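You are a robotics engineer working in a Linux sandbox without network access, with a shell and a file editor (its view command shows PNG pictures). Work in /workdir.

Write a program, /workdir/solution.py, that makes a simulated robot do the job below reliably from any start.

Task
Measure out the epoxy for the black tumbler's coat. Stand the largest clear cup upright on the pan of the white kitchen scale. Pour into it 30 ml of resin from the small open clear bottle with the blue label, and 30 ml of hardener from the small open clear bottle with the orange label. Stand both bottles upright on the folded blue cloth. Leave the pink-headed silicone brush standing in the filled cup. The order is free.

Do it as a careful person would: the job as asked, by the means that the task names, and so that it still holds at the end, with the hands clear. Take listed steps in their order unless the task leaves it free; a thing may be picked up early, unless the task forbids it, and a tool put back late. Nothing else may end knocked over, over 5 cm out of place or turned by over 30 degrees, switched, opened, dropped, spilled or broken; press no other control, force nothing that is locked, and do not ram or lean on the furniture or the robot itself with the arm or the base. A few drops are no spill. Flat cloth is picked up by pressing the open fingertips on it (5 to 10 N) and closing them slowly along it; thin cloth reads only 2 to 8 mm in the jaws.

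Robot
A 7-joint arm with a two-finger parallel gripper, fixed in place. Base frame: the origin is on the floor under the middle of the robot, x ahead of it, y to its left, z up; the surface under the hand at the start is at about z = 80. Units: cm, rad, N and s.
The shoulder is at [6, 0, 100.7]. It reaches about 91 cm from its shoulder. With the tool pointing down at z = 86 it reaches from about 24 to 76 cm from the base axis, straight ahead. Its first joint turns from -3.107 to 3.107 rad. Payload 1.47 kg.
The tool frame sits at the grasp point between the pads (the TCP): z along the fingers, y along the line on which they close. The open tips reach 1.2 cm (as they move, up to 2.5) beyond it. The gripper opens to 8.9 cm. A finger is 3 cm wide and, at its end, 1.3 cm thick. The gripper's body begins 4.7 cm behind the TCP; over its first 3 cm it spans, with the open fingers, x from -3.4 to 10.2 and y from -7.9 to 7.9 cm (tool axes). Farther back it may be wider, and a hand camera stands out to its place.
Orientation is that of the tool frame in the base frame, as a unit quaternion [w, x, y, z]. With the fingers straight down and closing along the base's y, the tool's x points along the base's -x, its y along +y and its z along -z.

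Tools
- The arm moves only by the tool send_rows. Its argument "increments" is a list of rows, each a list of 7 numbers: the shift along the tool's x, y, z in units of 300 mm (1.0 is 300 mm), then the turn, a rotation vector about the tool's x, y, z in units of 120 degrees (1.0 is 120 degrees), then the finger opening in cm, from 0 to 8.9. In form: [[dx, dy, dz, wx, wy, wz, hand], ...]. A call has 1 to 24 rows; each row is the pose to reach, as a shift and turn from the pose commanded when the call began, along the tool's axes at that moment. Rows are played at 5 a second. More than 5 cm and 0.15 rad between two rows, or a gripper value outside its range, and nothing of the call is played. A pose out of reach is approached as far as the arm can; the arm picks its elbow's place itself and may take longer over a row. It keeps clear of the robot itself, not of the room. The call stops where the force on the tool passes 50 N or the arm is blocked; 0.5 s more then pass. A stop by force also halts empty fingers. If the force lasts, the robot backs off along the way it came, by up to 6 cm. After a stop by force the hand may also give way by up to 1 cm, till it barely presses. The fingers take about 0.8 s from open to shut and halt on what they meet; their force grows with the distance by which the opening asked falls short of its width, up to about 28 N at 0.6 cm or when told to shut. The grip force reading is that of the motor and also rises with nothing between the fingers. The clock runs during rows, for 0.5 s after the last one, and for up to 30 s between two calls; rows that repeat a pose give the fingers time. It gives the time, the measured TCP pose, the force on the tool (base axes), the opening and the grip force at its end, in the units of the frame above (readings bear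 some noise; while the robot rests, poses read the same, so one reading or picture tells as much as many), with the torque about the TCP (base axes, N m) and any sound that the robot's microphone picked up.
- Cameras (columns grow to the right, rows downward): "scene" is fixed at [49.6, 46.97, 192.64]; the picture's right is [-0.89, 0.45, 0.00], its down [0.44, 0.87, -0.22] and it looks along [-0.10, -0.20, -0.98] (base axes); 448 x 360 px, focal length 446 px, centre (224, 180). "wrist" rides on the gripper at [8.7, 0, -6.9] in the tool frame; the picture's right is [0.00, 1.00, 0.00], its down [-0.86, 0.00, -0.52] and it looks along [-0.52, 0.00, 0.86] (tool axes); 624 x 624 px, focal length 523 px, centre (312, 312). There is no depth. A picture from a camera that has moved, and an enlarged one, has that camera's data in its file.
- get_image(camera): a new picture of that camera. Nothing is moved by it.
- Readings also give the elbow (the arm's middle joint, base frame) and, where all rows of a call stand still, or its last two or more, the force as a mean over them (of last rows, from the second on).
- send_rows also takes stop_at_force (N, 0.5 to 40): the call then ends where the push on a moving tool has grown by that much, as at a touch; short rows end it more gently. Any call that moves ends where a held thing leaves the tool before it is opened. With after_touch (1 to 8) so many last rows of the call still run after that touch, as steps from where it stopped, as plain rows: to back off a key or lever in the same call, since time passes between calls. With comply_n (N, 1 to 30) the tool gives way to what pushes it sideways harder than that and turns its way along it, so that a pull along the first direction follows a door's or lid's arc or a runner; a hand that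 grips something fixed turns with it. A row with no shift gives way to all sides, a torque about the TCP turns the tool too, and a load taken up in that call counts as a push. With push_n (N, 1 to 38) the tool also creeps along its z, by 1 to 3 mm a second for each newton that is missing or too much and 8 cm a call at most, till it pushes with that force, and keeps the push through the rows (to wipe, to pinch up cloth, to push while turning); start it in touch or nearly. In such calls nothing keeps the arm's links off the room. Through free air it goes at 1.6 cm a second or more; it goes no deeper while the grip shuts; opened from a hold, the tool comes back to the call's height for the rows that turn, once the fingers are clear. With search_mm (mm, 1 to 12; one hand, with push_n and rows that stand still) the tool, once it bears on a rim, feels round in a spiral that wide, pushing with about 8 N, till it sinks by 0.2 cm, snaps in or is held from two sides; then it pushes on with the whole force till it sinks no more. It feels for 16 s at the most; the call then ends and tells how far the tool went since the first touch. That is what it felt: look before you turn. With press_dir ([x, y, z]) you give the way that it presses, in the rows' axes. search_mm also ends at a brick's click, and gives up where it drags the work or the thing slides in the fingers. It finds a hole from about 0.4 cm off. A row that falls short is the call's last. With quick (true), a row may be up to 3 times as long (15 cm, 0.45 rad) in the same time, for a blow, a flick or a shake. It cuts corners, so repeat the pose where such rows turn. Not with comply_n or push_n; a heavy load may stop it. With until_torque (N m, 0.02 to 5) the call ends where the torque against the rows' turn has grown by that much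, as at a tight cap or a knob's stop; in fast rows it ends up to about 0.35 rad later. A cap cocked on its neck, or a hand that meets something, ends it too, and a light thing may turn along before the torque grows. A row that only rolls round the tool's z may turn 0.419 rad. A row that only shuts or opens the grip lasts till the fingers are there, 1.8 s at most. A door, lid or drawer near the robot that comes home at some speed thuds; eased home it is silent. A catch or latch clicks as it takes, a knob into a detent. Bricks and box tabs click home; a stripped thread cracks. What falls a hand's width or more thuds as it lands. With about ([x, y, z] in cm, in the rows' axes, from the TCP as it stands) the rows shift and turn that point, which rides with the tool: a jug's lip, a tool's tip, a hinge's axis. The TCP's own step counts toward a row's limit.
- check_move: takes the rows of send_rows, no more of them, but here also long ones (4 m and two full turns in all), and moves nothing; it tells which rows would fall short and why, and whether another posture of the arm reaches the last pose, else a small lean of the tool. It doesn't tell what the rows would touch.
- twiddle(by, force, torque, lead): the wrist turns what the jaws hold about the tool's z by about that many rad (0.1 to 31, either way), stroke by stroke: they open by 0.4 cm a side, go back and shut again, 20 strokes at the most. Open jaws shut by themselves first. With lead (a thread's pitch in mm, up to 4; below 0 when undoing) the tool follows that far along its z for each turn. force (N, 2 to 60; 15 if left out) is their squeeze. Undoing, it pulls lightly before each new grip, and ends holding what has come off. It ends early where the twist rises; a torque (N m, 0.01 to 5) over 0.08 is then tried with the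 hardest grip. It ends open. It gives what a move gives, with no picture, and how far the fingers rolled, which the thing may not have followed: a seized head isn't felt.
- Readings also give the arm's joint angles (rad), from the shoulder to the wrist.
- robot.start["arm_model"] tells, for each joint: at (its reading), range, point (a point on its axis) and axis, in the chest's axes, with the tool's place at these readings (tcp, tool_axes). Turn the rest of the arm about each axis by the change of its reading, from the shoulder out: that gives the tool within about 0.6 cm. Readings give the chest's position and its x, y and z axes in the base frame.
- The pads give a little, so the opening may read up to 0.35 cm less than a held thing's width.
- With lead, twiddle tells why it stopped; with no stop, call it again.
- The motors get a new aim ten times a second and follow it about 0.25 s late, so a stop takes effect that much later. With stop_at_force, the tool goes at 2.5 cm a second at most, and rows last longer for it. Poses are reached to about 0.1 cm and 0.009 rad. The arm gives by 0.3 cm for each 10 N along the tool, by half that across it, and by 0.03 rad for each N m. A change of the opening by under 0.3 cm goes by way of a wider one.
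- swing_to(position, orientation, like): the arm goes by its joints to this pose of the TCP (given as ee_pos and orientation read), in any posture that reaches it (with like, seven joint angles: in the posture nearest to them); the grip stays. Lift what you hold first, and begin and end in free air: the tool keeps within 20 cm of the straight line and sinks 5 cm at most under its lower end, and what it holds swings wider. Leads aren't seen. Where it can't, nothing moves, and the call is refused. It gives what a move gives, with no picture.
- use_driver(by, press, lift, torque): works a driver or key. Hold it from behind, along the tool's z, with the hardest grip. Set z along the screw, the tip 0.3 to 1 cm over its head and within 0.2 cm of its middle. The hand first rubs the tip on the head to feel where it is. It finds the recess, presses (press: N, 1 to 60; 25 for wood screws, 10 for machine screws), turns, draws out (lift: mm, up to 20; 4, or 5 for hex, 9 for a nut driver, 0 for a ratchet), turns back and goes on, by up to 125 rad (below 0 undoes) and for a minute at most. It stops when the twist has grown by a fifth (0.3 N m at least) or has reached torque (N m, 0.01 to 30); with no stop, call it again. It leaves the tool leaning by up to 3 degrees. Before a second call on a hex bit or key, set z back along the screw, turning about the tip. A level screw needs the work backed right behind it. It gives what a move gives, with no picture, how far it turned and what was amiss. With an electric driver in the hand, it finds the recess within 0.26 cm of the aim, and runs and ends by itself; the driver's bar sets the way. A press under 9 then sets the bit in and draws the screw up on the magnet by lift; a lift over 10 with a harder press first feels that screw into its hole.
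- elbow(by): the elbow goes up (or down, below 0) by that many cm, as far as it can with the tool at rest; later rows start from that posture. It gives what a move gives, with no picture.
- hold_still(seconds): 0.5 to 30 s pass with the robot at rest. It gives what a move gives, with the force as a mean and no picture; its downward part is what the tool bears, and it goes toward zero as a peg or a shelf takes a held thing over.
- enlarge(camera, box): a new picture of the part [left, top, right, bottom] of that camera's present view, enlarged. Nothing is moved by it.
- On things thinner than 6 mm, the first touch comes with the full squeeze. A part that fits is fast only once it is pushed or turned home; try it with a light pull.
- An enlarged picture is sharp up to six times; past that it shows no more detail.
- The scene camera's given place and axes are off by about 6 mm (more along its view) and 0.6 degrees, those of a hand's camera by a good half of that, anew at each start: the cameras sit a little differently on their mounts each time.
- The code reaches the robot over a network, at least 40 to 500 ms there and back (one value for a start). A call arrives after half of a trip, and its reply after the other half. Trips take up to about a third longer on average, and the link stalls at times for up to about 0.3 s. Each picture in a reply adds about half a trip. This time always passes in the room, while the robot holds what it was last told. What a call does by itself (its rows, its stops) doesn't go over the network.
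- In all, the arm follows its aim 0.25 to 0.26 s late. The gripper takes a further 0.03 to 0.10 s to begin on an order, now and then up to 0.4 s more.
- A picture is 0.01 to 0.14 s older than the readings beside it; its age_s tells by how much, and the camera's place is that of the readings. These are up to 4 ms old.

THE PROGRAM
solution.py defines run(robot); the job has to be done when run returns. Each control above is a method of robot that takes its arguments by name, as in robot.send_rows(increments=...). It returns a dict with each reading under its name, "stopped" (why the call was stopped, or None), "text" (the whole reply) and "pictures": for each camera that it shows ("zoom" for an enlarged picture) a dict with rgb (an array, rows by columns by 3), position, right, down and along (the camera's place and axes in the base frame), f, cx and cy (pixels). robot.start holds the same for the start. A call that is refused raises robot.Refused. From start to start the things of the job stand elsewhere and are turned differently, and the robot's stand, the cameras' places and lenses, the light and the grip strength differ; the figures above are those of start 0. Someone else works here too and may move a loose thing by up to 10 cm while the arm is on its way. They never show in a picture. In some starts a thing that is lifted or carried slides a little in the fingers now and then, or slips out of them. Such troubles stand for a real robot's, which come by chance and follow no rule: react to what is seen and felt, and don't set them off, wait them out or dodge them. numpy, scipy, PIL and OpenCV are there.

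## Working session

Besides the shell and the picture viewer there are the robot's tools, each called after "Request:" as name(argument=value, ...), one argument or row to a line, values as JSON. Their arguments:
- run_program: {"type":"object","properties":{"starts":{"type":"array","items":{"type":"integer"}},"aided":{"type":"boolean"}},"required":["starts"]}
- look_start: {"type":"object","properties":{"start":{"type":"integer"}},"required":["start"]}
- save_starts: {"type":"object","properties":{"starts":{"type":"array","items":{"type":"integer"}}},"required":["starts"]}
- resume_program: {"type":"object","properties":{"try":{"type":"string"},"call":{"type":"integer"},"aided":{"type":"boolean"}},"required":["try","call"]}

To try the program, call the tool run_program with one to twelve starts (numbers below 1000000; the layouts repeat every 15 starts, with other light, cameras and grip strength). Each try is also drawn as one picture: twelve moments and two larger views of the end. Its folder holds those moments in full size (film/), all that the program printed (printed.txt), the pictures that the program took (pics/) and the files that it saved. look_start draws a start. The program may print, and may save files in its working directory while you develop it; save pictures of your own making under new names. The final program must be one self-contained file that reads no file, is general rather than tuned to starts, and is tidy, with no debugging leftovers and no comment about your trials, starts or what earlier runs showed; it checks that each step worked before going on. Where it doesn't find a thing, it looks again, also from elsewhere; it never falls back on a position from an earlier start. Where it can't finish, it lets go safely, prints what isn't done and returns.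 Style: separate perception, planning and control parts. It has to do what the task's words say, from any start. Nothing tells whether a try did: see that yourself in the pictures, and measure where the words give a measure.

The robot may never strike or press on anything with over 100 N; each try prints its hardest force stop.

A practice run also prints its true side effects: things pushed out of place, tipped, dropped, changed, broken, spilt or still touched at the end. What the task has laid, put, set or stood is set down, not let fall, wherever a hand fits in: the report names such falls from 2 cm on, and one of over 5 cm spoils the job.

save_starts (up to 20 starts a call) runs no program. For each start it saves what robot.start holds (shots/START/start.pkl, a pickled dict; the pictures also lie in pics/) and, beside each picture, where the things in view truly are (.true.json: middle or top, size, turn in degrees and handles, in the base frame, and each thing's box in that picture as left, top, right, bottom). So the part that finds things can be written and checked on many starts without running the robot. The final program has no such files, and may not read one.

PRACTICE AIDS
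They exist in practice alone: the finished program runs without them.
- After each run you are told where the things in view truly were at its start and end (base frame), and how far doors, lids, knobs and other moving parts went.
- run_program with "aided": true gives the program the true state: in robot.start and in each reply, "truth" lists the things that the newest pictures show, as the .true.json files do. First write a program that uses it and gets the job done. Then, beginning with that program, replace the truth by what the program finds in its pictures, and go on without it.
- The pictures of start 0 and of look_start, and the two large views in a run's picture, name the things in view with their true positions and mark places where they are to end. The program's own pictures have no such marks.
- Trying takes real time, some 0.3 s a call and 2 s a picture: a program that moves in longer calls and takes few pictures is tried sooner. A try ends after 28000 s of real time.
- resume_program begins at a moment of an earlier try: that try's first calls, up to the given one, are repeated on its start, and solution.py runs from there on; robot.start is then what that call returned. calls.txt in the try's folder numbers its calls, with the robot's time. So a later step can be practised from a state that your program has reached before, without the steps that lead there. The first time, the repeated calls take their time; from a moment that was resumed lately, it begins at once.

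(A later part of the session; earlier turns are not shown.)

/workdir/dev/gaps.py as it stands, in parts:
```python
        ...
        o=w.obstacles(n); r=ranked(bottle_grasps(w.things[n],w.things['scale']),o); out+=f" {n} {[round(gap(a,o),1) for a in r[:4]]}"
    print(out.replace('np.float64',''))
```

Request:
run_program(
  starts=[1,7,37,3,12,5],
  aided=true,
)

```text
start 1: the program ran to its end; ended at 548 s after 322 calls; force stops 0; side effects: spreader on the floor; picture: runs/051_start1/film.png
truly, at the start (base frame, cm): large mixing cup middle [70.4, 16.4, 84.5], turned -97.0 degrees; kitchen scale pan top [46.5, 32.4, 81.8], turned -45.0 degrees; fast resin bottle middle [28.5, 35.9, 86.9], turned -128.0 degrees; folded cleaning cloth middle [18.0, 56.1, 81.0], turned -158.0 degrees; fast hardener bottle middle [56.5, 12.2, 86.9], turned -133.0 degrees; silicone brush middle [64.1, -0.8, 80.5], turned -45.0 degrees; big cup top [70.4, 16.4, 80.4], turned -97.0 degrees; kitchen scale middle [45.3, 31.1, 80.9], turned -45.0 degrees; kitchen scale tare button middle [43.1, 21.1, 81.9], slid to -0.0 (shut 0.0, open 0.2); mixing cup middle [42.1, 59.0, 83.3], turned -49.0 degrees; mixing cup middle [36.8, 65.8, 83.3], turned -63.0 degrees
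truly, at the end (base frame, cm): large mixing cup middle [46.4, 32.6, 86.3], turned -71.0 degrees; kitchen scale pan top [46.5, 32.4, 81.8], turned -45.0 degrees; fast resin bottle middle [28.5, 35.9, 86.9], turned -128.0 degrees; folded cleaning cloth middle [18.0, 56.1, 81.0], turned -158.0 degrees; fast hardener bottle middle [56.5, 12.2, 86.9], turned -133.0 degrees; silicone brush middle [52.9, -45.2, 0.6], turned 145.0 degrees; big cup top [46.4, 32.6, 82.2], turned -71.0 degrees; kitchen scale tare button middle [43.1, 21.1, 81.9], slid to -0.0 (shut 0.0, open 0.2); kitchen scale middle [45.3, 31.1, 80.9], turned -45.0 degrees; mixing cup middle [42.1, 59.0, 83.3], turned -49.0 degrees; turner switch middle [59.8, 60.4, 94.1], turned to -12.0 degrees (shut -12.0, open 12.0); drive socket middle [63.4, 56.8, 89.6], turned to 0.0 degrees (shut 0.0, open 360.0)
truly, parts that move: kitchen scale tare button slides from 0 (shut) to 2 (open) mm: -0 at the start, -0 to -0 on the way, -0 at the end; turner switch turns from -12 (shut) to 12 (open) degrees: -12 at the start, -12 to -12 on the way, -12 at the end; drive socket turns from 0 (shut) to 360 (open) degrees: 0 at the start, 0 to 0 on the way, 0 at the end
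find the things True
cup setup the arm finds no way with the cup
stand the cup on the scale True
  fetched brush pitch 72 swerve -133
brush laid at [76.32 11.26 80.  ] r=71 head 171 from radial
Setback: the brush is not where it was
Setback: the brush is not where it was
Setback: stopped in row 20: the held thing left the tool; the commanded pose is now the measured one
Setback: the brush is not to be seen
Setback: the brush is not to be seen
stand the brush in the cup False

start 7: the program ran to its end; ended at 351 s after 181 calls; force stops 0; side effects: none; picture: runs/051_start7/film.png
truly, at the start (base frame, cm): large mixing cup middle [60.1, 21.8, 84.5], turned 99.0 degrees; kitchen scale pan top [43.0, 35.9, 81.8], turned -45.0 degrees; fast resin bottle middle [21.8, 42.8, 86.9], turned -21.0 degrees; folded cleaning cloth middle [16.3, 58.7, 81.0], turned -45.0 degrees; fast hardener bottle middle [70.7, 10.9, 86.9], turned -28.0 degrees; silicone brush middle [60.6, 2.7, 80.5], turned -45.0 degrees; big cup top [60.1, 21.8, 80.4], turned 99.0 degrees
truly, at the end (base frame, cm): large mixing cup middle [43.2, 36.3, 86.3], turned 147.0 degrees; kitchen scale pan top [43.0, 35.9, 81.8], turned -45.0 degrees; fast resin bottle middle [21.8, 42.8, 86.9], turned -21.0 degrees; folded cleaning cloth middle [16.3, 58.7, 81.0], turned -45.0 degrees; fast hardener bottle middle [70.7, 10.9, 86.9], turned -28.0 degrees; silicone brush middle [44.0, 34.5, 88.9], turned 17.0 degrees; big cup top [43.2, 36.3, 82.2], turned 147.0 degrees; kitchen scale middle [41.7, 34.6, 80.9], turned -45.0 degrees; kitchen scale tare button middle [39.5, 24.7, 81.9], slid to -0.0 (shut 0.0, open 0.2); turner switch middle [56.3, 63.9, 94.1], turned to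 -12.0 degrees (shut -12.0, open 12.0); mixing cup middle [38.5, 62.6, 83.3], turned -49.0 degrees; drive socket middle [59.9, 60.3, 89.6], turned to 0.0 degrees (shut 0.0, open 360.0); cup turner middle [64.8, 55.4, 86.9], turned -45.0 degrees; turner arm middle [71.1, 49.1, 89.6], turned 135.0 degrees; mixing cup middle [33.2, 69.3, 83.3], turned -63.0 degrees
truly, parts that move: turner switch turns from -12 (shut) to 12 (open) degrees: -12 at the start, -12 to -12 on the way, -12 at the end; kitchen scale tare button slides from 0 (shut) to 2 (open) mm: -0 at the start, -0 to -0 on the way, -0 at the end; drive socket turns from 0 (shut) to 360 (open) degrees: 0 at the start, 0 to 0 on the way, 0 at the end
find the things True
cup laid at [59.55 22.11 80.  ] r=58 mouth 61 from radial tilt 81
Setback: the cup is not where it was
stand the cup on the scale True
brush setup the arm finds no way with the brush
stand the brush in the cup True

start 37: the program ran to its end; ended at 449 s after 191 calls; force stops 0; side effects: none; picture: runs/051_start37/film.png
truly, at the start (base frame, cm): large mixing cup middle [60.1, 21.8, 84.5], turned 99.0 degrees; kitchen scale pan top [43.0, 35.9, 81.8], turned -45.0 degrees; fast resin bottle middle [21.8, 42.8, 86.9], turned -21.0 degrees; folded cleaning cloth middle [16.2, 58.7, 81.0], turned -45.0 degrees; fast hardener bottle middle [70.7, 10.9, 86.9], turned -28.0 degrees; silicone brush middle [60.6, 2.7, 80.5], turned -45.0 degrees; big cup top [60.1, 21.8, 80.4], turned 99.0 degrees; kitchen scale middle [41.7, 34.7, 80.9], turned -45.0 degrees; kitchen scale tare button middle [39.5, 24.7, 81.9], slid to -0.0 (shut 0.0, open 0.2); mixing cup middle [38.5, 62.6, 83.3], turned -48.0 degrees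; mixing cup middle [33.2, 69.3, 83.3], turned -63.0 degrees
truly, at the end (base frame, cm): large mixing cup middle [43.8, 35.9, 86.3], turned 147.0 degrees; kitchen scale pan top [43.0, 35.9, 81.8], turned -45.0 degrees; fast resin bottle middle [21.8, 42.8, 86.9], turned -21.0 degrees; folded cleaning cloth middle [16.2, 58.7, 81.0], turned -45.0 degrees; fast hardener bottle middle [70.7, 10.9, 86.9], turned -28.0 degrees; silicone brush middle [44.4, 34.1, 88.9], turned 23.0 degrees; big cup top [43.8, 35.9, 82.2], turned 147.0 degrees; kitchen scale tare button middle [39.5, 24.7, 81.9], slid to -0.0 (shut 0.0, open 0.2); kitchen scale middle [41.7, 34.7, 80.9], turned -45.0 degrees; turner switch middle [56.2, 63.9, 94.1], turned to -12.0 degrees (shut -12.0, open 12.0); mixing cup middle [38.5, 62.6, 83.3], turned -48.0 degrees; drive socket middle [59.9, 60.4, 89.6], turned to 0.0 degrees (shut 0.0, open 360.0); cup turner middle [64.7, 55.4, 86.9], turned -45.0 degrees; turner arm middle [71.0, 49.2, 89.6], turned 135.0 degrees; mixing cup middle [33.2, 69.3, 83.3], turned -63.0 degrees; black tumbler middle [78.9, 41.4, 89.5], turned 135.0 degrees
truly, parts that move: kitchen scale tare button slides from 0 (shut) to 2 (open) mm: -0 at the start, -0 to -0 on the way, -0 at the end; turner switch turns from -12 (shut) to 12 (open) degrees: -12 at the start, -12 to -12 on the way, -12 at the end; drive socket turns from 0 (shut) to 360 (open) degrees: 0 at the start, 0 to 0 on the way, 0 at the end
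find the things True
cup laid at [59.25 21.82 80.  ] r=58 mouth 81 from radial tilt 81
Setback: the cup is not where it was
stand the cup on the scale True
brush setup the arm finds no way with the brush
stand the brush in the cup True

start 3: the program ran to its end; ended at 370 s after 156 calls; force stops 0; side effects: none; picture: runs/051_start3/film.png
truly, at the start (base frame, cm): large mixing cup middle [55.4, 24.0, 84.5], turned -67.0 degrees; kitchen scale pan top [46.5, 39.5, 81.8], turned -45.0 degrees; fast resin bottle middle [39.1, 52.4, 86.9], turned 12.0 degrees; folded cleaning cloth middle [18.9, 59.1, 81.0], turned -170.0 degrees; fast hardener bottle middle [60.3, 11.8, 86.9], turned 82.0 degrees; silicone brush middle [64.1, 6.2, 80.5], turned -45.0 degrees; big cup top [55.4, 24.0, 80.4], turned -67.0 degrees; kitchen scale tare button middle [43.1, 28.2, 81.9], slid to -0.0 (shut 0.0, open 0.2)
truly, at the end (base frame, cm): large mixing cup middle [46.7, 39.7, 86.3], turned -5.0 degrees; kitchen scale pan top [46.5, 39.5, 81.8], turned -45.0 degrees; fast resin bottle middle [39.1, 52.4, 86.9], turned 12.0 degrees; folded cleaning cloth middle [18.9, 59.1, 81.0], turned -170.0 degrees; fast hardener bottle middle [60.3, 11.8, 86.9], turned 82.0 degrees; silicone brush middle [47.3, 37.8, 88.9], turned 17.0 degrees; big cup top [46.7, 39.7, 82.2], turned -5.0 degrees; kitchen scale middle [45.2, 38.2, 80.9], turned -45.0 degrees; kitchen scale tare button middle [43.1, 28.2, 81.9], slid to -0.0 (shut 0.0, open 0.2); mixing cup middle [42.0, 66.1, 83.3], turned -48.0 degrees; turner switch middle [59.8, 67.4, 94.1], turned to -12.0 degrees (shut -12.0, open 12.0); drive socket middle [63.4, 63.9, 89.6], turned to 0.0 degrees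 (shut 0.0, open 360.0); cup turner middle [68.3, 58.9, 86.9], turned -45.0 degrees; turner arm middle [74.6, 52.7, 89.6], turned 135.0 degrees; mixing cup middle [36.7, 72.8, 83.3], turned -63.0 degrees
truly, parts that move: kitchen scale tare button slides from 0 (shut) to 2 (open) mm: -0 at the start, -0 to -0 on the way, -0 at the end; turner switch turns from -12 (shut) to 12 (open) degrees: -12 at the start, -12 to -12 on the way, -12 at the end; drive socket turns from 0 (shut) to 360 (open) degrees: 0 at the start, 0 to 0 on the way, 0 at the end
find the things True
cup laid at [55.38 24.22 80.  ] r=55 mouth 40 from radial tilt 83
Setback: the cup is not where it was
stand the cup on the scale True
brush setup the arm finds no way with the brush
stand the brush in the cup True

start 12: the program ran to its end; ended at 177 s after 112 calls; force stops 0; side effects: none; picture: runs/051_start12/film.png
truly, at the start (base frame, cm): large mixing cup middle [47.9, 24.3, 84.5], turned 130.0 degrees; kitchen scale pan top [35.9, 35.9, 81.8], turned -45.0 degrees; fast resin bottle middle [18.7, 41.2, 86.9], turned -176.0 degrees; folded cleaning cloth middle [8.1, 57.1, 81.0], turned -61.0 degrees; fast hardener bottle middle [50.0, 9.8, 86.9], turned 143.0 degrees; silicone brush middle [53.5, 2.7, 80.5], turned -45.0 degrees; big cup top [47.9, 24.3, 80.4], turned 130.0 degrees; kitchen scale middle [34.6, 34.7, 80.9], turned -45.0 degrees; turner switch middle [49.2, 63.9, 94.1], turned to -12.0 degrees (shut -12.0, open 12.0); kitchen scale tare button middle [32.4, 24.7, 81.9], slid to -0.0 (shut 0.0, open 0.2); drive socket middle [52.8, 60.4, 89.6], turned to 0.0 degrees (shut 0.0, open 360.0); mixing cup middle [31.4, 62.6, 83.3], turned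 -48.0 degrees; cup turner middle [57.7, 55.4, 86.9], turned -45.0 degrees; turner arm middle [64.0, 49.2, 89.6], turned 135.0 degrees; mixing cup middle [26.1, 69.3, 83.3], turned -63.0 degrees; black tumbler middle [71.8, 41.4, 89.5], turned 135.0 degrees
truly, at the end (base frame, cm): large mixing cup middle [35.9, 36.9, 86.3], turned 162.0 degrees; fast resin bottle middle [18.7, 41.2, 86.9], turned -176.0 degrees; folded cleaning cloth middle [8.1, 57.1, 81.0], turned -61.0 degrees; fast hardener bottle middle [50.0, 9.8, 86.9], turned 143.0 degrees; silicone brush middle [36.6, 34.9, 89.0], turned 25.0 degrees; big cup top [35.9, 36.9, 82.2], turned 162.0 degrees; kitchen scale middle [34.6, 34.7, 80.9], turned -45.0 degrees; kitchen scale tare button middle [32.4, 24.7, 81.9], slid to -0.0 (shut 0.0, open 0.2); turner switch middle [49.2, 63.9, 94.1], turned to -12.0 degrees (shut -12.0, open 12.0); mixing cup middle [31.4, 62.6, 83.3], turned -48.0 degrees; drive socket middle [52.8, 60.4, 89.6], turned to 0.0 degrees (shut 0.0, open 360.0); cup turner middle [57.7, 55.4, 86.9], turned -45.0 degrees; turner arm middle [64.0, 49.2, 89.6], turned 135.0 degrees; mixing cup middle [26.1, 69.3, 83.3], turned -63.0 degrees; black tumbler middle [71.8, 41.4, 89.5], turned 135.0 degrees
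truly, parts that move: turner switch turns from -12 (shut) to 12 (open) degrees: -12 at the start, -12 to -12 on the way, -12 at the end; kitchen scale tare button slides from 0 (shut) to 2 (open) mm: -0 at the start, -0 to -0 on the way, -0 at the end; drive socket turns from 0 (shut) to 360 (open) degrees: 0 at the start, 0 to 0 on the way, 0 at the end
find the things True
cup setup the cup has been moved
stand the cup on the scale True
brush setup the arm finds no way with the brush
stand the brush in the cup True

start 5: the program ran to its end; ended at 350 s after 209 calls; force stops 0; side effects: none; picture: runs/051_start5/film.png
truly, at the start (base frame, cm): large mixing cup middle [73.8, -5.3, 84.5], turned 6.0 degrees; kitchen scale pan top [43.0, 28.9, 81.8], turned -45.0 degrees; fast resin bottle middle [27.3, 39.3, 86.9], turned -116.0 degrees; folded cleaning cloth middle [14.0, 50.8, 81.0], turned 45.0 degrees; fast hardener bottle middle [55.2, 8.4, 86.9], turned 54.0 degrees; silicone brush middle [60.6, -4.4, 80.5], turned -45.0 degrees; big cup top [73.8, -5.3, 80.4], turned 6.0 degrees
truly, at the end (base frame, cm): large mixing cup middle [43.4, 29.0, 86.3], turned 47.0 degrees; kitchen scale pan top [43.0, 28.9, 81.8], turned -45.0 degrees; fast resin bottle middle [27.3, 39.3, 86.9], turned -116.0 degrees; folded cleaning cloth middle [14.0, 50.8, 81.0], turned 45.0 degrees; fast hardener bottle middle [55.2, 8.4, 86.9], turned 54.0 degrees; silicone brush middle [43.7, 27.0, 89.0], turned 12.0 degrees; big cup top [43.4, 29.0, 82.2], turned 47.0 degrees; kitchen scale middle [41.7, 27.6, 80.9], turned -45.0 degrees; kitchen scale tare button middle [39.5, 17.6, 81.9], slid to -0.0 (shut 0.0, open 0.2); mixing cup middle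 [38.5, 55.5, 83.3], turned -48.0 degrees; turner switch middle [56.2, 56.8, 94.1], turned to -12.0 degrees (shut -12.0, open 12.0); drive socket middle [59.9, 53.3, 89.6], turned to 0.0 degrees (shut 0.0, open 360.0); cup turner middle [64.7, 48.3, 86.9], turned -45.0 degrees; turner arm middle [71.0, 42.1, 89.6], turned 135.0 degrees; mixing cup middle [33.2, 62.2, 83.3], turned -63.0 degrees
truly, parts that move: turner switch turns from -12 (shut) to 12 (open) degrees: -12 at the start, -12 to -12 on the way, -12 at the end; drive socket turns from 0 (shut) to 360 (open) degrees: 0 at the start, 0 to 0 on the way, 0 at the end; kitchen scale tare button slides from 0 (shut) to 2 (open) mm: -0 at the start, -0 to -0 on the way, -0 at the end
find the things True
cup setup the cup is not in the fingers
stand the cup on the scale True
brush setup the arm finds no way with the brush
Setback: the cup is not where it was
stand the brush in the cup True
```

```bash
cd /workdir; f(){ grep -v " check " runs/$1/log.txt | sed -e 's/np.float64//g' -e 's/array//g' -e 's/ F=\[[^]]*\]//' | cut -c1-200; }; f 051_start1 | awk '/^> move_brush/{f=1} f' | grep -v -E "image|saw" | head -120; echo ======; f 051_start5 | awk '/^> take cup/{f=1} f' | head -24
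```

```text
> move_brush
  #98 swing_to REFUSED it found no way there; nothing moved
  #99 send_ n=11 t=157.3 p=[38.48, 24.66, 105.92] o=8.86 q=[ 0.06 -0.73  0.5   2.53  0.56  0.79 -0.43]   ELB 125.67
  #100 elbow n=0 t=158.6 p=[38.52, 24.67, 105.9] o=8.86 q=[ 0.46 -0.65  0.16  2.55  0.18  0.69 -0.15]   SHORT row 1 ELB 127.28
> weigh
< weigh 14
  #102 swing n=0 t=163.0 p=[70.42, 10.24, 105.9] o=8.86 q=[-0.3   0.24  0.51  1.72 -0.2   0.67  0.12]   ELB 128.03
  #103 elbow n=0 t=163.9 p=[70.39, 10.3, 106.01] o=8.86 q=[-0.3   0.24  0.51  1.73 -0.2   0.67  0.13]   SHORT row 1 ELB 128.21
> choose brush
  #105 elbow n=0 t=167.0 p=[70.4, 10.3, 106.0] o=8.86 q=[-0.3   0.24  0.51  1.73 -0.2   0.67  0.13]   SHORT row 1 ELB 128.21
> fetch brush 0.7941248096574199
> choose brush
  #109 elbow n=0 t=170.4 p=[70.39, 10.3, 106.0] o=8.86 q=[-0.3   0.24  0.51  1.73 -0.2   0.67  0.13]   SHORT row 1 ELB 128.21
< choose (([77.  , 11.26, 82.79]), -9, 0.0)
  #112 elbow n=0 t=171.7 p=[70.39, 10.3, 106.0] o=8.86 q=[-0.3   0.24  0.51  1.73 -0.2   0.67  0.13]   SHORT row 1 ELB 128.21
  #113 send_ n=3 t=173.1 p=[75.14, 11.28, 104.9] o=3.43 q=[-0.08  0.61  0.43  1.1  -0.33  1.18  0.32]   ELB 121.83
> drift brush
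< drift [ 0.01 -0.05  0.  ]
  #115 send_ n=5 t=175.5 p=[75.2, 11.09, 88.65] o=3.43 q=[-0.1   0.68  0.36  1.45 -0.39  0.76  0.4 ]   ELB 120.11
  #116 send_ n=1 t=176.4 p=[75.18, 11.17, 88.39] o=3.43 q=[-0.09  0.69  0.35  1.45 -0.4   0.76  0.41]   ELB 119.96
> drift brush
< drift [-0.1   0.05  0.  ]
    TRUE silicone brush [76.2 11.3 80.5] -> [76.7  7.6 80.6] 89.0 90
  #118 send_ n=2 t=177.9 p=[75.77, 11.37, 86.28] o=3.43 q=[-0.08  0.73  0.34  1.43 -0.41  0.72  0.41]   ELB 119.23
> drift brush
    TRUE silicone brush [76.7  7.6 80.6] -> [77.   5.4 80.6] 97.0 90
> doubt brush
> make_safe
  #120 send_ n=2 t=179.4 p=[75.07, 11.33, 88.54] o=3.43 q=[-0.09  0.68  0.35  1.46 -0.39  0.75  0.4 ]   ELB 120.5
  #122 send_ n=5 t=181.4 p=[75.06, 11.38, 105.11] o=3.43 q=[-0.07  0.61  0.41  1.1  -0.33  1.18  0.32]   ELB 122.13
> brush_is_in_cup
  #123 swing n=0 t=183.7 p=[41.76, 28.74, 105.98] o=3.44 q=[-0.11 -0.58  0.68  2.38  0.61  0.75 -0.45]   ELB 127.51
  #124 elbow n=0 t=184.9 p=[41.78, 28.74, 105.98] o=3.44 q=[ 0.26 -0.48  0.38  2.4   0.31  0.66 -0.23]   SHORT row 1 ELB 129.04
  #125 send_ n=2 t=186.7 p=[41.79, 28.74, 106.01] o=8.87 q=[ 0.26 -0.48  0.38  2.4   0.31  0.66 -0.23]   ELB 128.71
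  #127 swing_to REFUSED it found no way there; nothing moved
  #128 send_ n=2 t=190.3 p=[38.42, 24.95, 105.89] o=8.87 q=[ 0.3  -0.67  0.31  2.54  0.35  0.72 -0.27]   ELB 126.85
> weigh
< weigh 14
< brush_is_in_cup False
> move_brush
> weigh
< weigh 14
  #131 swing n=0 t=198.0 p=[70.24, 10.49, 106.02] o=8.87 q=[-0.3   0.23  0.51  1.73 -0.18  0.68  0.12]   ELB 128.29
  #132 elbow n=0 t=198.9 p=[70.24, 10.49, 106.02] o=8.87 q=[-0.3   0.23  0.51  1.73 -0.18  0.68  0.12]   SHORT row 1 ELB 128.29
  #134 swing n=0 t=203.2 p=[71.12, 4.95, 117.93] o=8.87 q=[ 0.06  0.23  0.02  1.36 -0.01  1.01  0.  ]   ELB 128.27
> choose brush
> fetch brush 0.7941248096574199
  #138 swing n=0 t=208.1 p=[71.09, 4.95, 105.95] o=8.87 q=[-0.39  0.24  0.52  1.72 -0.2   0.68  0.13]   ELB 127.91
  #139 elbow n=0 t=209.1 p=[71.08, 4.96, 105.93] o=8.87 q=[-0.39  0.24  0.52  1.72 -0.19  0.68  0.12]   SHORT row 1 ELB 127.91
> choose brush
  #141 elbow n=0 t=211.6 p=[71.08, 4.96, 105.93] o=8.87 q=[-0.39  0.24  0.52  1.72 -0.2   0.68  0.12]   SHORT row 1 ELB 127.91
< choose (([77.71,  5.44, 82.79]), 3, 0.0)
  #144 elbow n=0 t=212.9 p=[71.08, 4.96, 105.93] o=8.87 q=[-0.39  0.24  0.52  1.72 -0.2   0.68  0.12]   SHORT row 1 ELB 127.91
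  #145 send_ n=2 t=214.1 p=[75.8, 5.28, 105.05] o=3.41 q=[-0.23  0.61  0.48  1.12 -0.29  1.15  0.08]   ELB 122.06
  #146 elbow n=0 t=215.3 p=[75.86, 5.22, 105.08] o=3.41 q=[ 0.01  0.57  0.09  1.13 -0.04  1.13 -0.04]   SHORT row 1 ELB 122.58
> drift brush
< drift [-0.02  0.    0.  ]
  #148 send_ n=5 t=217.6 p=[75.82, 5.12, 88.64] o=3.41 q=[ 0.01  0.65  0.08  1.47 -0.04  0.7  -0.04]   ELB 120.84
  #149 send_ n=1 t=219.2 p=[75.84, 5.2, 88.46] o=3.41 q=[ 0.01  0.66  0.08  1.46 -0.05  0.72 -0.03]   ELB 120.68
> drift brush
< drift [-0.06  0.03  0.  ]
  #151 send_ n=2 t=220.7 p=[76.64, 5.3, 86.15] o=3.41 q=[ 0.01  0.71  0.08  1.44 -0.05  0.67 -0.03]   ELB 119.58
> drift brush
> doubt brush
> make_safe
  #153 send_ n=2 t=222.1 p=[75.91, 5.21, 88.45] o=3.41 q=[ 0.01  0.65  0.08  1.47 -0.04  0.71 -0.02]   ELB 120.79
  #155 send_ n=5 t=224.7 p=[75.92, 5.31, 105.02] o=3.41 q=[ 0.02  0.58  0.08  1.11 -0.04  1.14 -0.03]   ELB 122.48
> brush_is_in_cup
  #156 swing n=0 t=227.1 p=[41.78, 28.69, 105.92] o=3.41 q=[-0.1  -0.58  0.67  2.39  0.61  0.74 -0.45]   ELB 127.51
  #157 elbow n=0 t=228.3 p=[41.79, 28.72, 105.92] o=3.41 q=[ 0.25 -0.48  0.39  2.41  0.33  0.65 -0.24]   SHORT row 1 ELB 128.96
  #158 send_ n=2 t=230.0 p=[41.81, 28.74, 105.95] o=8.87 q=[ 0.24 -0.48  0.39  2.41  0.32  0.66 -0.24]   ELB 129.14
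  #160 swing_to REFUSED it found no way there; nothing moved
  #161 send_ n=2 t=233.7 p=[38.46, 24.93, 105.9] o=8.87 q=[ 0.28 -0.67  0.32  2.54  0.36  0.72 -0.27]   ELB 126.89
> weigh
< weigh 14
< brush_is_in_cup False
> move_brush
> weigh
< weigh 14
  #164 swing n=0 t=241.5 p=[70.97, 5.13, 106.08] o=8.87 q=[-0.38  0.24  0.51  1.72 -0.19  0.68  0.12]   ELB 128.11
  #165 elbow n=0 t=242.4 p=[70.98, 5.1, 106.04] o=8.87 q=[-0.38  0.24  0.51  1.72 -0.19  0.68  0.12]   SHORT row 1 ELB 128.11
> choose brush
  #167 elbow n=0 t=245.3 p=[70.98, 5.1, 106.05] o=8.87 q=[-0.38  0.24  0.51  1.72 -0.19  0.68  0.12]   SHORT row 1 ELB 128.11
> fetch brush 0.7941248096574199
> choose brush
  #171 elbow n=0 t=248.6 p=[70.98, 5.11, 106.05] o=8.87 q=[-0.38  0.24  0.51  1.72 -0.19  0.68  0.12]   SHORT row 1 ELB 128.11
< choose (([77.73,  5.45, 82.79]), 3, 0.0)
  #174 elbow n=0 t=249.9 p=[70.98, 5.11, 106.05] o=8.87 q=[-0.38  0.24  0.51  1.72 -0.19  0.68  0.12]   SHORT row 1 ELB 128.11
  #175 send_ n=2 t=251.7 p=[75.91, 4.99, 104.93] o=3.36 q=[-0.23  0.61  0.47  1.12 -0.28  1.15  0.07]   ELB 121.84
  #176 elbow n=0 t=252.9 p=[75.91, 5.0, 104.94] o=3.36 q=[ 0.    0.57  0.1   1.12 -0.04  1.13 -0.04]   SHORT row 1 ELB 122.73
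> drift brush
< drift [-0.03  0.01  0.  ]
  #178 send_ n=5 t=255.2 p=[75.79, 5.3, 88.53] o=3.36 q=[ 0.01  0.65  0.09  1.47 -0.05  0.71 -0.02]   ELB 121.06
> drift brush
< drift [-0.08  0.01  0.  ]
  #180 send_ n=2 t=256.9 p=[76.58, 5.28, 86.25] o=3.36 q=[ 0.01  0.71  0.09  1.44 -0.06  0.68 -0.03]   ELB 119.48
> drift brush
> doubt brush
< drift [-0.08  0.01  0.  ]
  #182 send_ n=2 t=258.2 p=[77.81, 5.28, 83.93] o=3.36 q=[ 0.01  0.79  0.08  1.38 -0.06  0.67 -0.02]   ELB 117.99
  #183 send_ n=1 t=259.1 p=[77.56, 5.57, 84.0] o=3.36 q=[ 0.02  0.78  0.08  1.39 -0.06  0.66 -0.03]   ELB 117.87
  #184 send_ n=11 t=261.8 p=[77.5, 5.57, 82.8] o=3.36 q=[ 0.01  0.79  0.08  1.4  -0.06  0.64 -0.03] stopped in row 10: the force on the tool changed by as much as was asked; the commanded pose now lie
> take brush
  #185 send_ n=2 t=263.2 p=[77.5, 5.59, 82.84] o=1.06 q=[ 0.01  0.79  0.08  1.4  -0.06  0.64 -0.03]   ELB 117.51
> lift
    TRUE silicone brush [77.   5.5 80.5] -> [77.   5.4 82.7] 97.0 90
  #186 send_ n=2 t=264.3 p=[77.51, 5.51, 85.0] o=1.06 q=[ 0.01  0.76  0.08  1.39 -0.06  0.68 -0.03]   ELB 118.29
    TRUE silicone brush [77.   5.4 82.7] -> [ 76.7   5.4 102.4] 97.0 90
  #188 send_ n=9 t=267.1 p=[77.28, 5.52, 104.74] o=1.06 q=[ 0.02  0.65  0.09  1.   -0.04  1.18 -0.04]   ELB 121.08
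> choose brush
< choose (([63.87, -1.48, 82.8 ]), -133, 0.0)
    TRUE silicone brush [ 76.7   5.4 102.4] -> [ 52.9 -45.1   1. ] 146.0 92
  #190 send_ n=21 t=271.9 p=[65.72, -0.77, 105.11] o=0.0 q=[ 0.28  0.68 -0.36  0.88 -0.05  1.76  2.03] stopped in row 20: the held thing left the tool; the commanded pose is now the measured one  ELB 
> make_safe
  #191 hold_ n=0 t=273.0 p=[65.74, -0.7, 105.17] o=0.0 q=[ 0.28  0.68 -0.36  0.88 -0.05  1.76  2.03]   ELB 120.6
  #192 send_ n=2 t=274.5 p=[65.74, -0.7, 105.16] o=3.39 q=[ 0.28  0.68 -0.36  0.88 -0.05  1.76  2.03]   ELB 120.6
  #193 send_ n=4 t=276.1 p=[63.91, -0.93, 110.95] o=3.39 q=[ 0.25  0.69 -0.37  0.67 -0.05  1.94  1.99]   ELB 120.01
> brush_is_in_cup
  #194 swing n=0 t=279.7 p=[41.75, 28.7, 106.01] o=3.39 q=[-0.1  -0.58  0.68  2.39  0.61  0.75 -0.45]   ELB 127.46
  #195 elbow n=0 t=281.0 p=[41.79, 28.68, 106.04] o=3.39 q=[ 0.27 -0.48  0.37  2.41  0.3   0.66 -0.23]   SHORT row 1 ELB 128.98
======
> take cup
  #46 send_ n=2 t=88.5 p=[73.15, -5.34, 86.24] o=8.19 q=[-0.    0.53 -0.1   1.89  2.68  0.45 -2.75]   ELB 123.46
  #47 send_ n=2 t=89.7 p=[73.13, -5.34, 86.32] o=7.61 q=[-0.    0.52 -0.1   1.89  2.68  0.45 -2.75]   ELB 123.26
> make_safe
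  #48 hold_ n=0 t=91.0 p=[73.12, -5.33, 86.27] o=7.93 q=[-0.    0.52 -0.1   1.89  2.68  0.45 -2.75]   ELB 123.43
  #49 send_ n=2 t=92.4 p=[73.12, -5.34, 86.27] o=8.87 q=[-0.    0.53 -0.1   1.89  2.68  0.45 -2.75]   ELB 123.43
  #50 send_ n=4 t=94.0 p=[67.04, -6.03, 89.16] o=8.87 q=[-0.01  0.3  -0.13  2.14  2.65  0.48 -2.76]   ELB 127.19
  #52 send_ n=5 t=96.2 p=[66.77, -5.96, 104.67] o=8.87 q=[-0.    0.04 -0.04  2.06  2.15  0.15 -2.22]   ELB 129.74
> cup_is_on_pan
  #53 swing_to REFUSED it found no way there; nothing moved
  #54 send_ n=12 t=99.7 p=[38.9, 24.6, 106.54] o=8.87 q=[-0.09 -0.78  0.59  2.49  0.66  0.85 -0.49]   ELB 124.78
  #55 elbow n=0 t=101.4 p=[38.97, 24.55, 106.51] o=8.87 q=[ 0.42 -0.64  0.19  2.53  0.2   0.71 -0.15]   SHORT row 1 ELB 127.41
  #56 image wrist
    saw scale [43.14 28.9  81.8 ] s=0.91 err=0.14  11.7s
< cup_is_on_pan False
> move_cup
  #57 swing n=0 t=116.7 p=[67.74, -4.69, 106.02] o=8.87 q=[-0.    0.1  -0.07  1.87  0.01  0.63  0.  ]   ELB 129.34
  #58 image wrist
    saw cup [74.06 -5.31 80.  ] s=0.91 err=0.19 | brush [66.2   1.04 80.  ] s=0.29 err=0.12  2.0s
> choose cup
< choose (([73.26, -9.16, 88.6 ]), 3, 0.0)
  #60 send_ n=3 t=122.1 p=[73.36, -9.15, 104.84] o=4.03 q=[-0.16  0.38 -0.01  1.46  0.16  0.88 -0.14]   ELB 125.89
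> drift cup
  #61 image wrist
```

View /workdir/runs/051_start1/film.png

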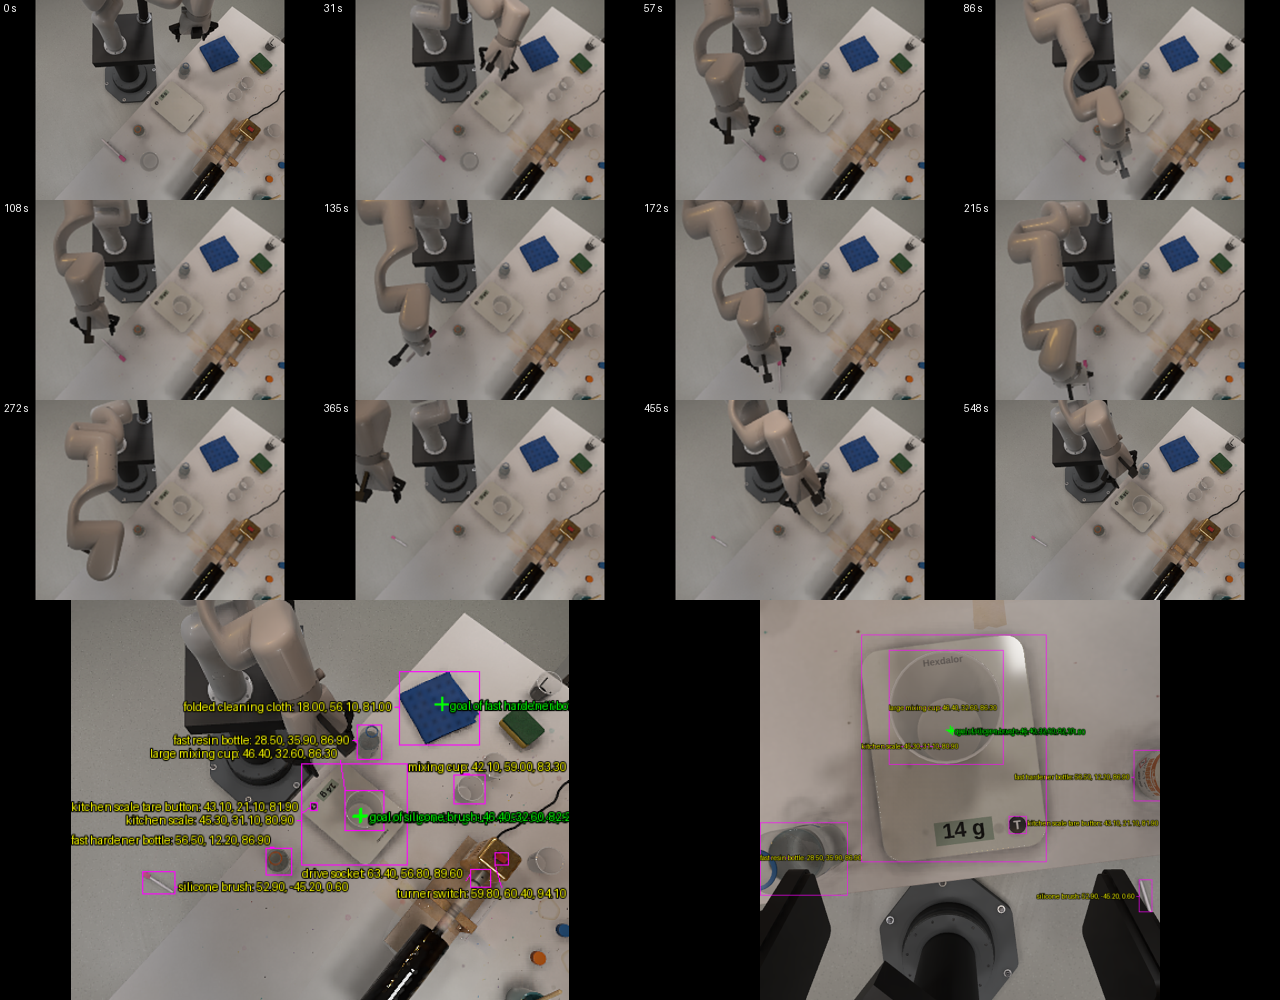

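```bash
cd /workdir; f(){ grep -v " check " runs/$1/log.txt | sed -e 's/np.float64//g' -e 's/array//g' -e 's/ F=\[[^]]*\]//' -e 's/ q=\[[^]]*\]//' | cut -c1-130; }; for s in 7 37 3; do echo == $s; f 051_start$s | awk '/^> take cup/{f=1} /^> (choose|drift|make_safe)/{f=0} f' | grep -v -E "image|saw" | awk '{printf "%s | ", ($1 ~ /^#/)? $7 : $0} END{print ""}'; f 051_start$s | awk '/^> fetch brush/{f=1} f' | head -8; done; grep -A14 "> fetch brush" runs/051_start7/log.txt | cut -c1-260
```

```text
== 7
> take cup | 86.12] | 86.13] | 86.17] | 86.19] | > lift |     TRUE large mixing cup [60.3 21.7 84.5] -> [60.3 21.7 86.5] 99.0 0 | 88.25] |     TRUE large mixing cup [60.3 21.7 86.5] -> [ 60.1  21.7 103.2] 99.0 0 | 104.91] | > take cup | 84.9] | 84.95] | 85.0] | 85.03] | > lift |     TRUE large mixing cup [59.5 21.8 83.7] -> [59.5 21.8 85.6] 170.0 85 | 86.86] |     TRUE large mixing cup [59.5 21.8 85.6] -> [ 59.4  21.9 103.7] 170.0 85 | 105.01] |     TRUE large mixing cup [ 59.4  21.9 103.7] -> [ 34.8  27.6 106. ] 119.0 62 | 107.93] | 
> fetch brush 3.573665981759064
  #106 swing n=0 t=247.3 p=[54.68, 2.32, 105.99] o=8.88   ELB 128.88
  #107 elbow n=0 t=248.4 p=[54.68, 2.31, 105.97] o=8.88   SHORT row 1 ELB 129.69
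  #108 image wrist
    saw brush [66.12  8.18 80.  ] s=0.30 err=0.04 | hardener [70.77 10.91 80.  ] s=1.00 err=0.07  1.7s
> choose brush
< choose (([60.27,  2.12, 82.79]), -136, (4.01))
  #110 send_ n=20 t=255.5 p=[61.56, 3.56, 105.02] o=3.43   ELB 121.09
== 37
> take cup | 86.21] | 86.22] | 86.24] | 86.26] | > lift |     TRUE large mixing cup [60.2 21.9 84.5] -> [60.2 21.8 86.5] 99.0 0 | 88.28] |     TRUE large mixing cup [60.2 21.8 86.5] -> [ 60.2  21.9 103.3] 99.0 0 | 105.02] | > take cup | 84.84] | 84.89] | 84.94] | 84.98] | > lift |     TRUE large mixing cup [59.3 21.6 83.7] -> [59.4 21.5 85.6] -169.0 86 | 86.87] |     TRUE large mixing cup [59.4 21.5 85.6] -> [ 59.2  21.5 103.8] -169.0 86 | 105.09] |     TRUE large mixing cup [ 59.2  21.5 103.8] -> [ 34.7  27.6 106.1] 121.0 62 | 107.91] | 
> fetch brush 2.655666110999679
  #118 swing n=0 t=341.4 p=[54.62, 2.27, 105.96] o=8.88   ELB 129.13
  #119 elbow n=0 t=342.6 p=[54.64, 2.22, 105.94] o=8.88   SHORT row 1 ELB 129.61
  #120 image wrist
    saw hardener [70.61 10.91 80.  ] s=1.00 err=0.09 | brush [65.98  8.19 80.  ] s=0.29 err=0.10  1.8s
> choose brush
  #121 elbow n=0 t=346.1 p=[54.64, 2.23, 105.96] o=8.88   SHORT row 1 ELB 129.69
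< choose (([60.13,  2.13, 82.79]), -136, (4.09))
== 3
> take cup | 86.3] | 86.32] | 86.35] | > lift |     TRUE large mixing cup [55.4 24.2 84.5] -> [55.2 24.3 86.5] -67.0 0 | 88.3] |     TRUE large mixing cup [55.2 24.3 86.5] -> [ 55.3  24.1 103.2] -67.0 0 | 105.0] | > take cup | 84.69] | 84.73] | 84.78] | > lift |     TRUE large mixing cup [55.4 24.  83.7] -> [55.5 23.9 85.5] -23.0 86 | 86.57] |     TRUE large mixing cup [55.5 23.9 85.5] -> [ 55.4  23.9 104. ] -23.0 86 | 105.03] |     TRUE large mixing cup [ 55.4  23.9 104. ] -> [ 34.6  27.8 106.2] -45.0 59 | 107.89] | 
> fetch brush 4.354072023264072
  #117 swing n=0 t=310.2 p=[58.16, 5.43, 105.94] o=8.88   ELB 130.1
  #118 image wrist
    saw brush [69.45 11.8  80.  ] s=0.29 err=0.18 | hardener [60.22 11.88 80.  ] s=1.00 err=0.12  1.9s
> choose brush
> make_safe
> brush_is_in_cup
< brush_is_in_cup False
> fetch brush 3.573665981759064
  #106 swing n=0 t=247.3 p=[54.68, 2.32, 105.99] o=8.88 F=[0.7, -0.4, 0.5] q=[-0.66 -0.43  0.64  2.31  0.45  0.67 -0.33]   ELB 128.88
  #107 elbow n=0 t=248.4 p=[54.68, 2.31, 105.97] o=8.88 F=[-0.3, 0.2, -0.2] q=[-0.44 -0.38  0.45  2.33  0.29  0.64 -0.22]   SHORT row 1 ELB 129.69
  #108 image wrist
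    saw brush [66.12  8.18 80.  ] s=0.30 err=0.04 | hardener [70.77 10.91 80.  ] s=1.00 err=0.07  1.7s
> choose brush
< choose (array([60.27,  2.12, 82.79]), -136, np.float64(4.01))
  #110 send_ n=20 t=255.5 p=[61.56, 3.56, 105.02] o=3.43 F=[-0.6, 0.2, 0.2] q=[-0.31  0.68  0.87  1.   -0.64  1.93  2.7 ]   ELB 121.09
  #111 elbow n=0 t=256.9 p=[61.59, 3.26, 105.07] o=3.43 F=[-0.2, -0.7, -1.0] q=[-0.06  0.57  0.35  1.02 -0.36  1.84  2.56]   SHORT row 1 ELB 122.6
> drift brush
  #112 image wrist
    saw brush [66.15  8.34 80.  ] s=0.30 err=0.18 (of ('brush',)) 0.3s
< drift [0.03 0.16 0.  ]
  #113 send_ n=5 t=259.9 p=[61.62, 3.73, 88.45] o=3.43 F=[-0.2, 0.2, -0.4] q=[-0.09  0.59  0.31  1.47 -0.35  1.38  2.65]   ELB 122.12
> drift brush
```

```bash
cd /workdir; awk '/^> fetch brush/{f=1} f' runs/051_start7/log.txt | sed -n 15,62p | sed -e 's/np.float64//g' -e 's/array//g' -e 's/ F=\[[^]]*\]//' | cut -c1-210; for s in 7 37 3; do grep -A5 "^> take cup" runs/051_start$s/log.txt | grep -o " o=[0-9.]*" | tr -d '\n'; echo; done
```

```text
> drift brush
  #114 image wrist
    saw brush [66.08  8.13 80.  ] s=0.30 err=0.05 (of ('brush',)) 0.2s
< drift [-0.04 -0.05  0.  ]
  #115 send_ n=2 t=261.4 p=[61.03, 2.79, 86.23] o=3.43 q=[-0.1   0.59  0.3   1.52 -0.36  1.33  2.65]   ELB 122.17
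> drift brush
  #116 image wrist
    saw brush [66.11  8.11 80.  ] s=0.26 err=0.07 (of ('brush',)) 0.2s
< drift [-0.01 -0.06  0.  ]
  #117 send_ n=2 t=263.1 p=[60.22, 2.13, 84.03] o=3.43 q=[-0.14  0.59  0.33  1.61 -0.39  1.25  2.66]   ELB 122.35
  #118 send_ n=11 t=265.9 p=[60.21, 2.12, 82.83] o=3.43 q=[-0.14  0.6   0.32  1.62 -0.39  1.23  2.67] stopped in row 11: the force on the tool changed by as much as was asked; the commanded pose now lies on the
> take brush
  #119 send_ n=2 t=267.4 p=[60.2, 2.17, 82.88] o=1.07 q=[-0.14  0.6   0.32  1.62 -0.39  1.23  2.67]   ELB 121.83
> lift
    TRUE silicone brush [60.7  2.7 80.5] -> [60.6  2.6 82.5] -44.0 90
  #120 send_ n=2 t=268.4 p=[60.16, 2.16, 84.82] o=1.07 q=[-0.13  0.57  0.32  1.61 -0.38  1.27  2.65]   ELB 122.61
    TRUE silicone brush [60.6  2.6 82.5] -> [ 60.6   2.6 102.6] -44.0 89
  #121 send_ n=9 t=270.9 p=[60.12, 2.17, 104.9] o=1.07 q=[-0.07  0.48  0.3   1.16 -0.31  1.78  2.52]   ELB 124.52
    TRUE silicone brush [ 60.6   2.6 102.6] -> [ 59.8   2.6 102.6] 46.0 89
  #122 send_ n=15 t=275.3 p=[60.21, 2.2, 104.94] o=1.07 q=[-0.31  0.05  0.45  1.82 -0.3   1.09  1.03]   ELB 129.61
> choose brush
  #123 elbow n=0 t=276.3 p=[60.15, 2.29, 104.94] o=1.07 q=[-0.31  0.05  0.45  1.82 -0.3   1.09  1.03]   SHORT row 1 ELB 129.61
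  #124 check row 1, 2, 4 (row 1: the arm is stretched; short by 2.6 cm and 0.14 rad; no clear posture reaches the last pose from here; it does with the tool turned by [0.227, -0.471, 0.0] rad about the base axe
  #125 check row 1, 2, 4 (row 1: the arm is stretched; short by 2.7 cm and 0.105 rad; no clear posture reaches the last pose from here; it does with the tool turned by [0.052, -0.524, 0.0] rad about the base ax
  #126 check row 1, 2, 4 (row 1: the arm is stretched; short by 2.9 cm and 0.07 rad; no clear posture reaches the last pose from here; it does with the tool turned by [0.262, -0.436, 0.105] rad about the base a
  #127 check row 1, 2, 4 (row 1: the arm is stretched; short by 3.1 cm and 0.017 rad; no clear posture reaches the last pose from here; it does with the tool turned by [0.087, -0.506, 0.105] rad about the base 
  #128 check row 1, 2, 4 (row 1: the arm is stretched; short by 3.3 cm and 0.035 rad; no clear posture reaches the last pose from here; it does with the tool turned by [0.297, -0.401, 0.157] rad about the base 
  #129 check row 1, 2, 4 (row 1: the arm is stretched; short by 3.5 cm and 0.087 rad; no clear posture reaches the last pose from here; it does with the tool turned by [0.14, -0.471, 0.157] rad about the base a
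  #130 check row 1, 2, 4 (row 1: the arm is stretched; short by 2.5 cm and 0.175 rad; no clear posture reaches the last pose from here; it does with the tool turned by [0.384, -0.367, 0.0] rad about the base ax
  #131 check row 1, 2, 4 (row 1: the arm is stretched; short by 3.5 cm and 0.157 rad; no clear posture reaches the last pose from here; it does with the tool turned by [-0.035, -0.489, 0.157] rad about the base
  #132 check row 1, 2, 4 (row 1: the arm is stretched; short by 3.6 cm and 0.279 rad; no clear posture reaches the last pose from here; it does with the tool turned by [-0.192, -0.454, 0.157] rad about the base
  #133 check row 1, 2, 4 (row 1: the arm is stretched; short by 3.6 cm and 0.401 rad; no clear posture reaches the last pose from here; it does with the tool turned by [-0.349, -0.367, 0.157] rad about the base
  #134 check row 1, 2, 4 (row 1: the arm is stretched; short by 3.6 cm and 0.576 rad; no clear posture reaches the last pose from here; it does with the tool turned by [0.227, -0.471, 0.0] rad about the base ax
  #135 check row 1, 2, 4 (row 1: the arm is stretched; short by 2.3 cm and 0.209 rad; no clear posture reaches the last pose from here; it does with the tool turned by [0.192, -0.471, -0.122] rad about the base
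  #136 check row 1, 2, 4 (row 1: the arm is stretched; short by 3.8 cm and 0.838 rad; no clear posture reaches the last pose from here; it does with the tool turned by [0.052, -0.524, 0.0] rad about the base ax
> make_safe
  #137 hold_ n=0 t=279.4 p=[60.15, 2.29, 104.94] o=1.07 q=[-0.31  0.05  0.45  1.82 -0.3   1.09  1.03]   ELB 129.61
  #138 send_ n=1 t=280.2 p=[60.16, 2.29, 104.93] o=1.07 q=[-0.3   0.06  0.45  1.8  -0.3   1.11  1.02]   ELB 129.49
  #139 elbow n=0 t=281.2 p=[60.17, 2.28, 104.94] o=1.07 q=[-0.3   0.06  0.45  1.8  -0.3   1.11  1.02]   SHORT row 1 ELB 129.49
    TRUE silicone brush [ 59.7   2.7 102.6] -> [ 60.7   2.6 102.6] -43.0 89
  #140 send_ n=14 t=284.8 p=[60.24, 2.16, 104.97] o=1.07 q=[-0.09  0.49  0.33  1.15 -0.34  1.79  2.53]   ELB 124.34
    TRUE silicone brush [ 60.7   2.6 102.6] -> [60.7  2.6 84.5] -44.0 90
  #141 send_ n=6 t=286.8 p=[60.19, 2.09, 86.82] o=1.07 q=[-0.13  0.55  0.32  1.58 -0.36  1.31  2.64]   ELB 123.21
    TRUE silicone brush [60.7  2.6 84.5] -> [60.6  2.5 80.6] -44.0 90
  #142 send_ n=18 t=290.3 p=[60.17, 2.03, 82.89] o=1.07 q=[-0.12  0.6   0.3   1.62 -0.38  1.23  2.66] stopped in row 14: the force on the tool changed by as much as was asked; the commanded pose now lies on the
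  #143 send_ n=2 t=291.8 p=[60.17, 2.03, 82.88] o=3.39 q=[-0.12  0.6   0.3   1.62 -0.38  1.23  2.66]   ELB 122.27
  #144 send_ n=4 t=294.0 p=[61.48, 3.31, 88.5] o=3.39 q=[-0.09  0.58  0.3   1.48 -0.35  1.38  2.63]   ELB 122.2
  #145 send_ n=5 t=295.8 p=[61.51, 3.19, 105.21] o=3.39 q=[-0.01  0.56  0.27  1.03 -0.32  1.83  2.52]   ELB 123.03
 o=8.19 o=7.94 o=7.77 o=7.65 o=8.21 o=8.04 o=7.83 o=7.76
 o=8.21 o=7.89 o=7.78 o=7.61 o=8.19 o=7.99 o=7.83 o=7.78
 o=8.19 o=8.04 o=7.79 o=8.19 o=8.0 o=7.81
```

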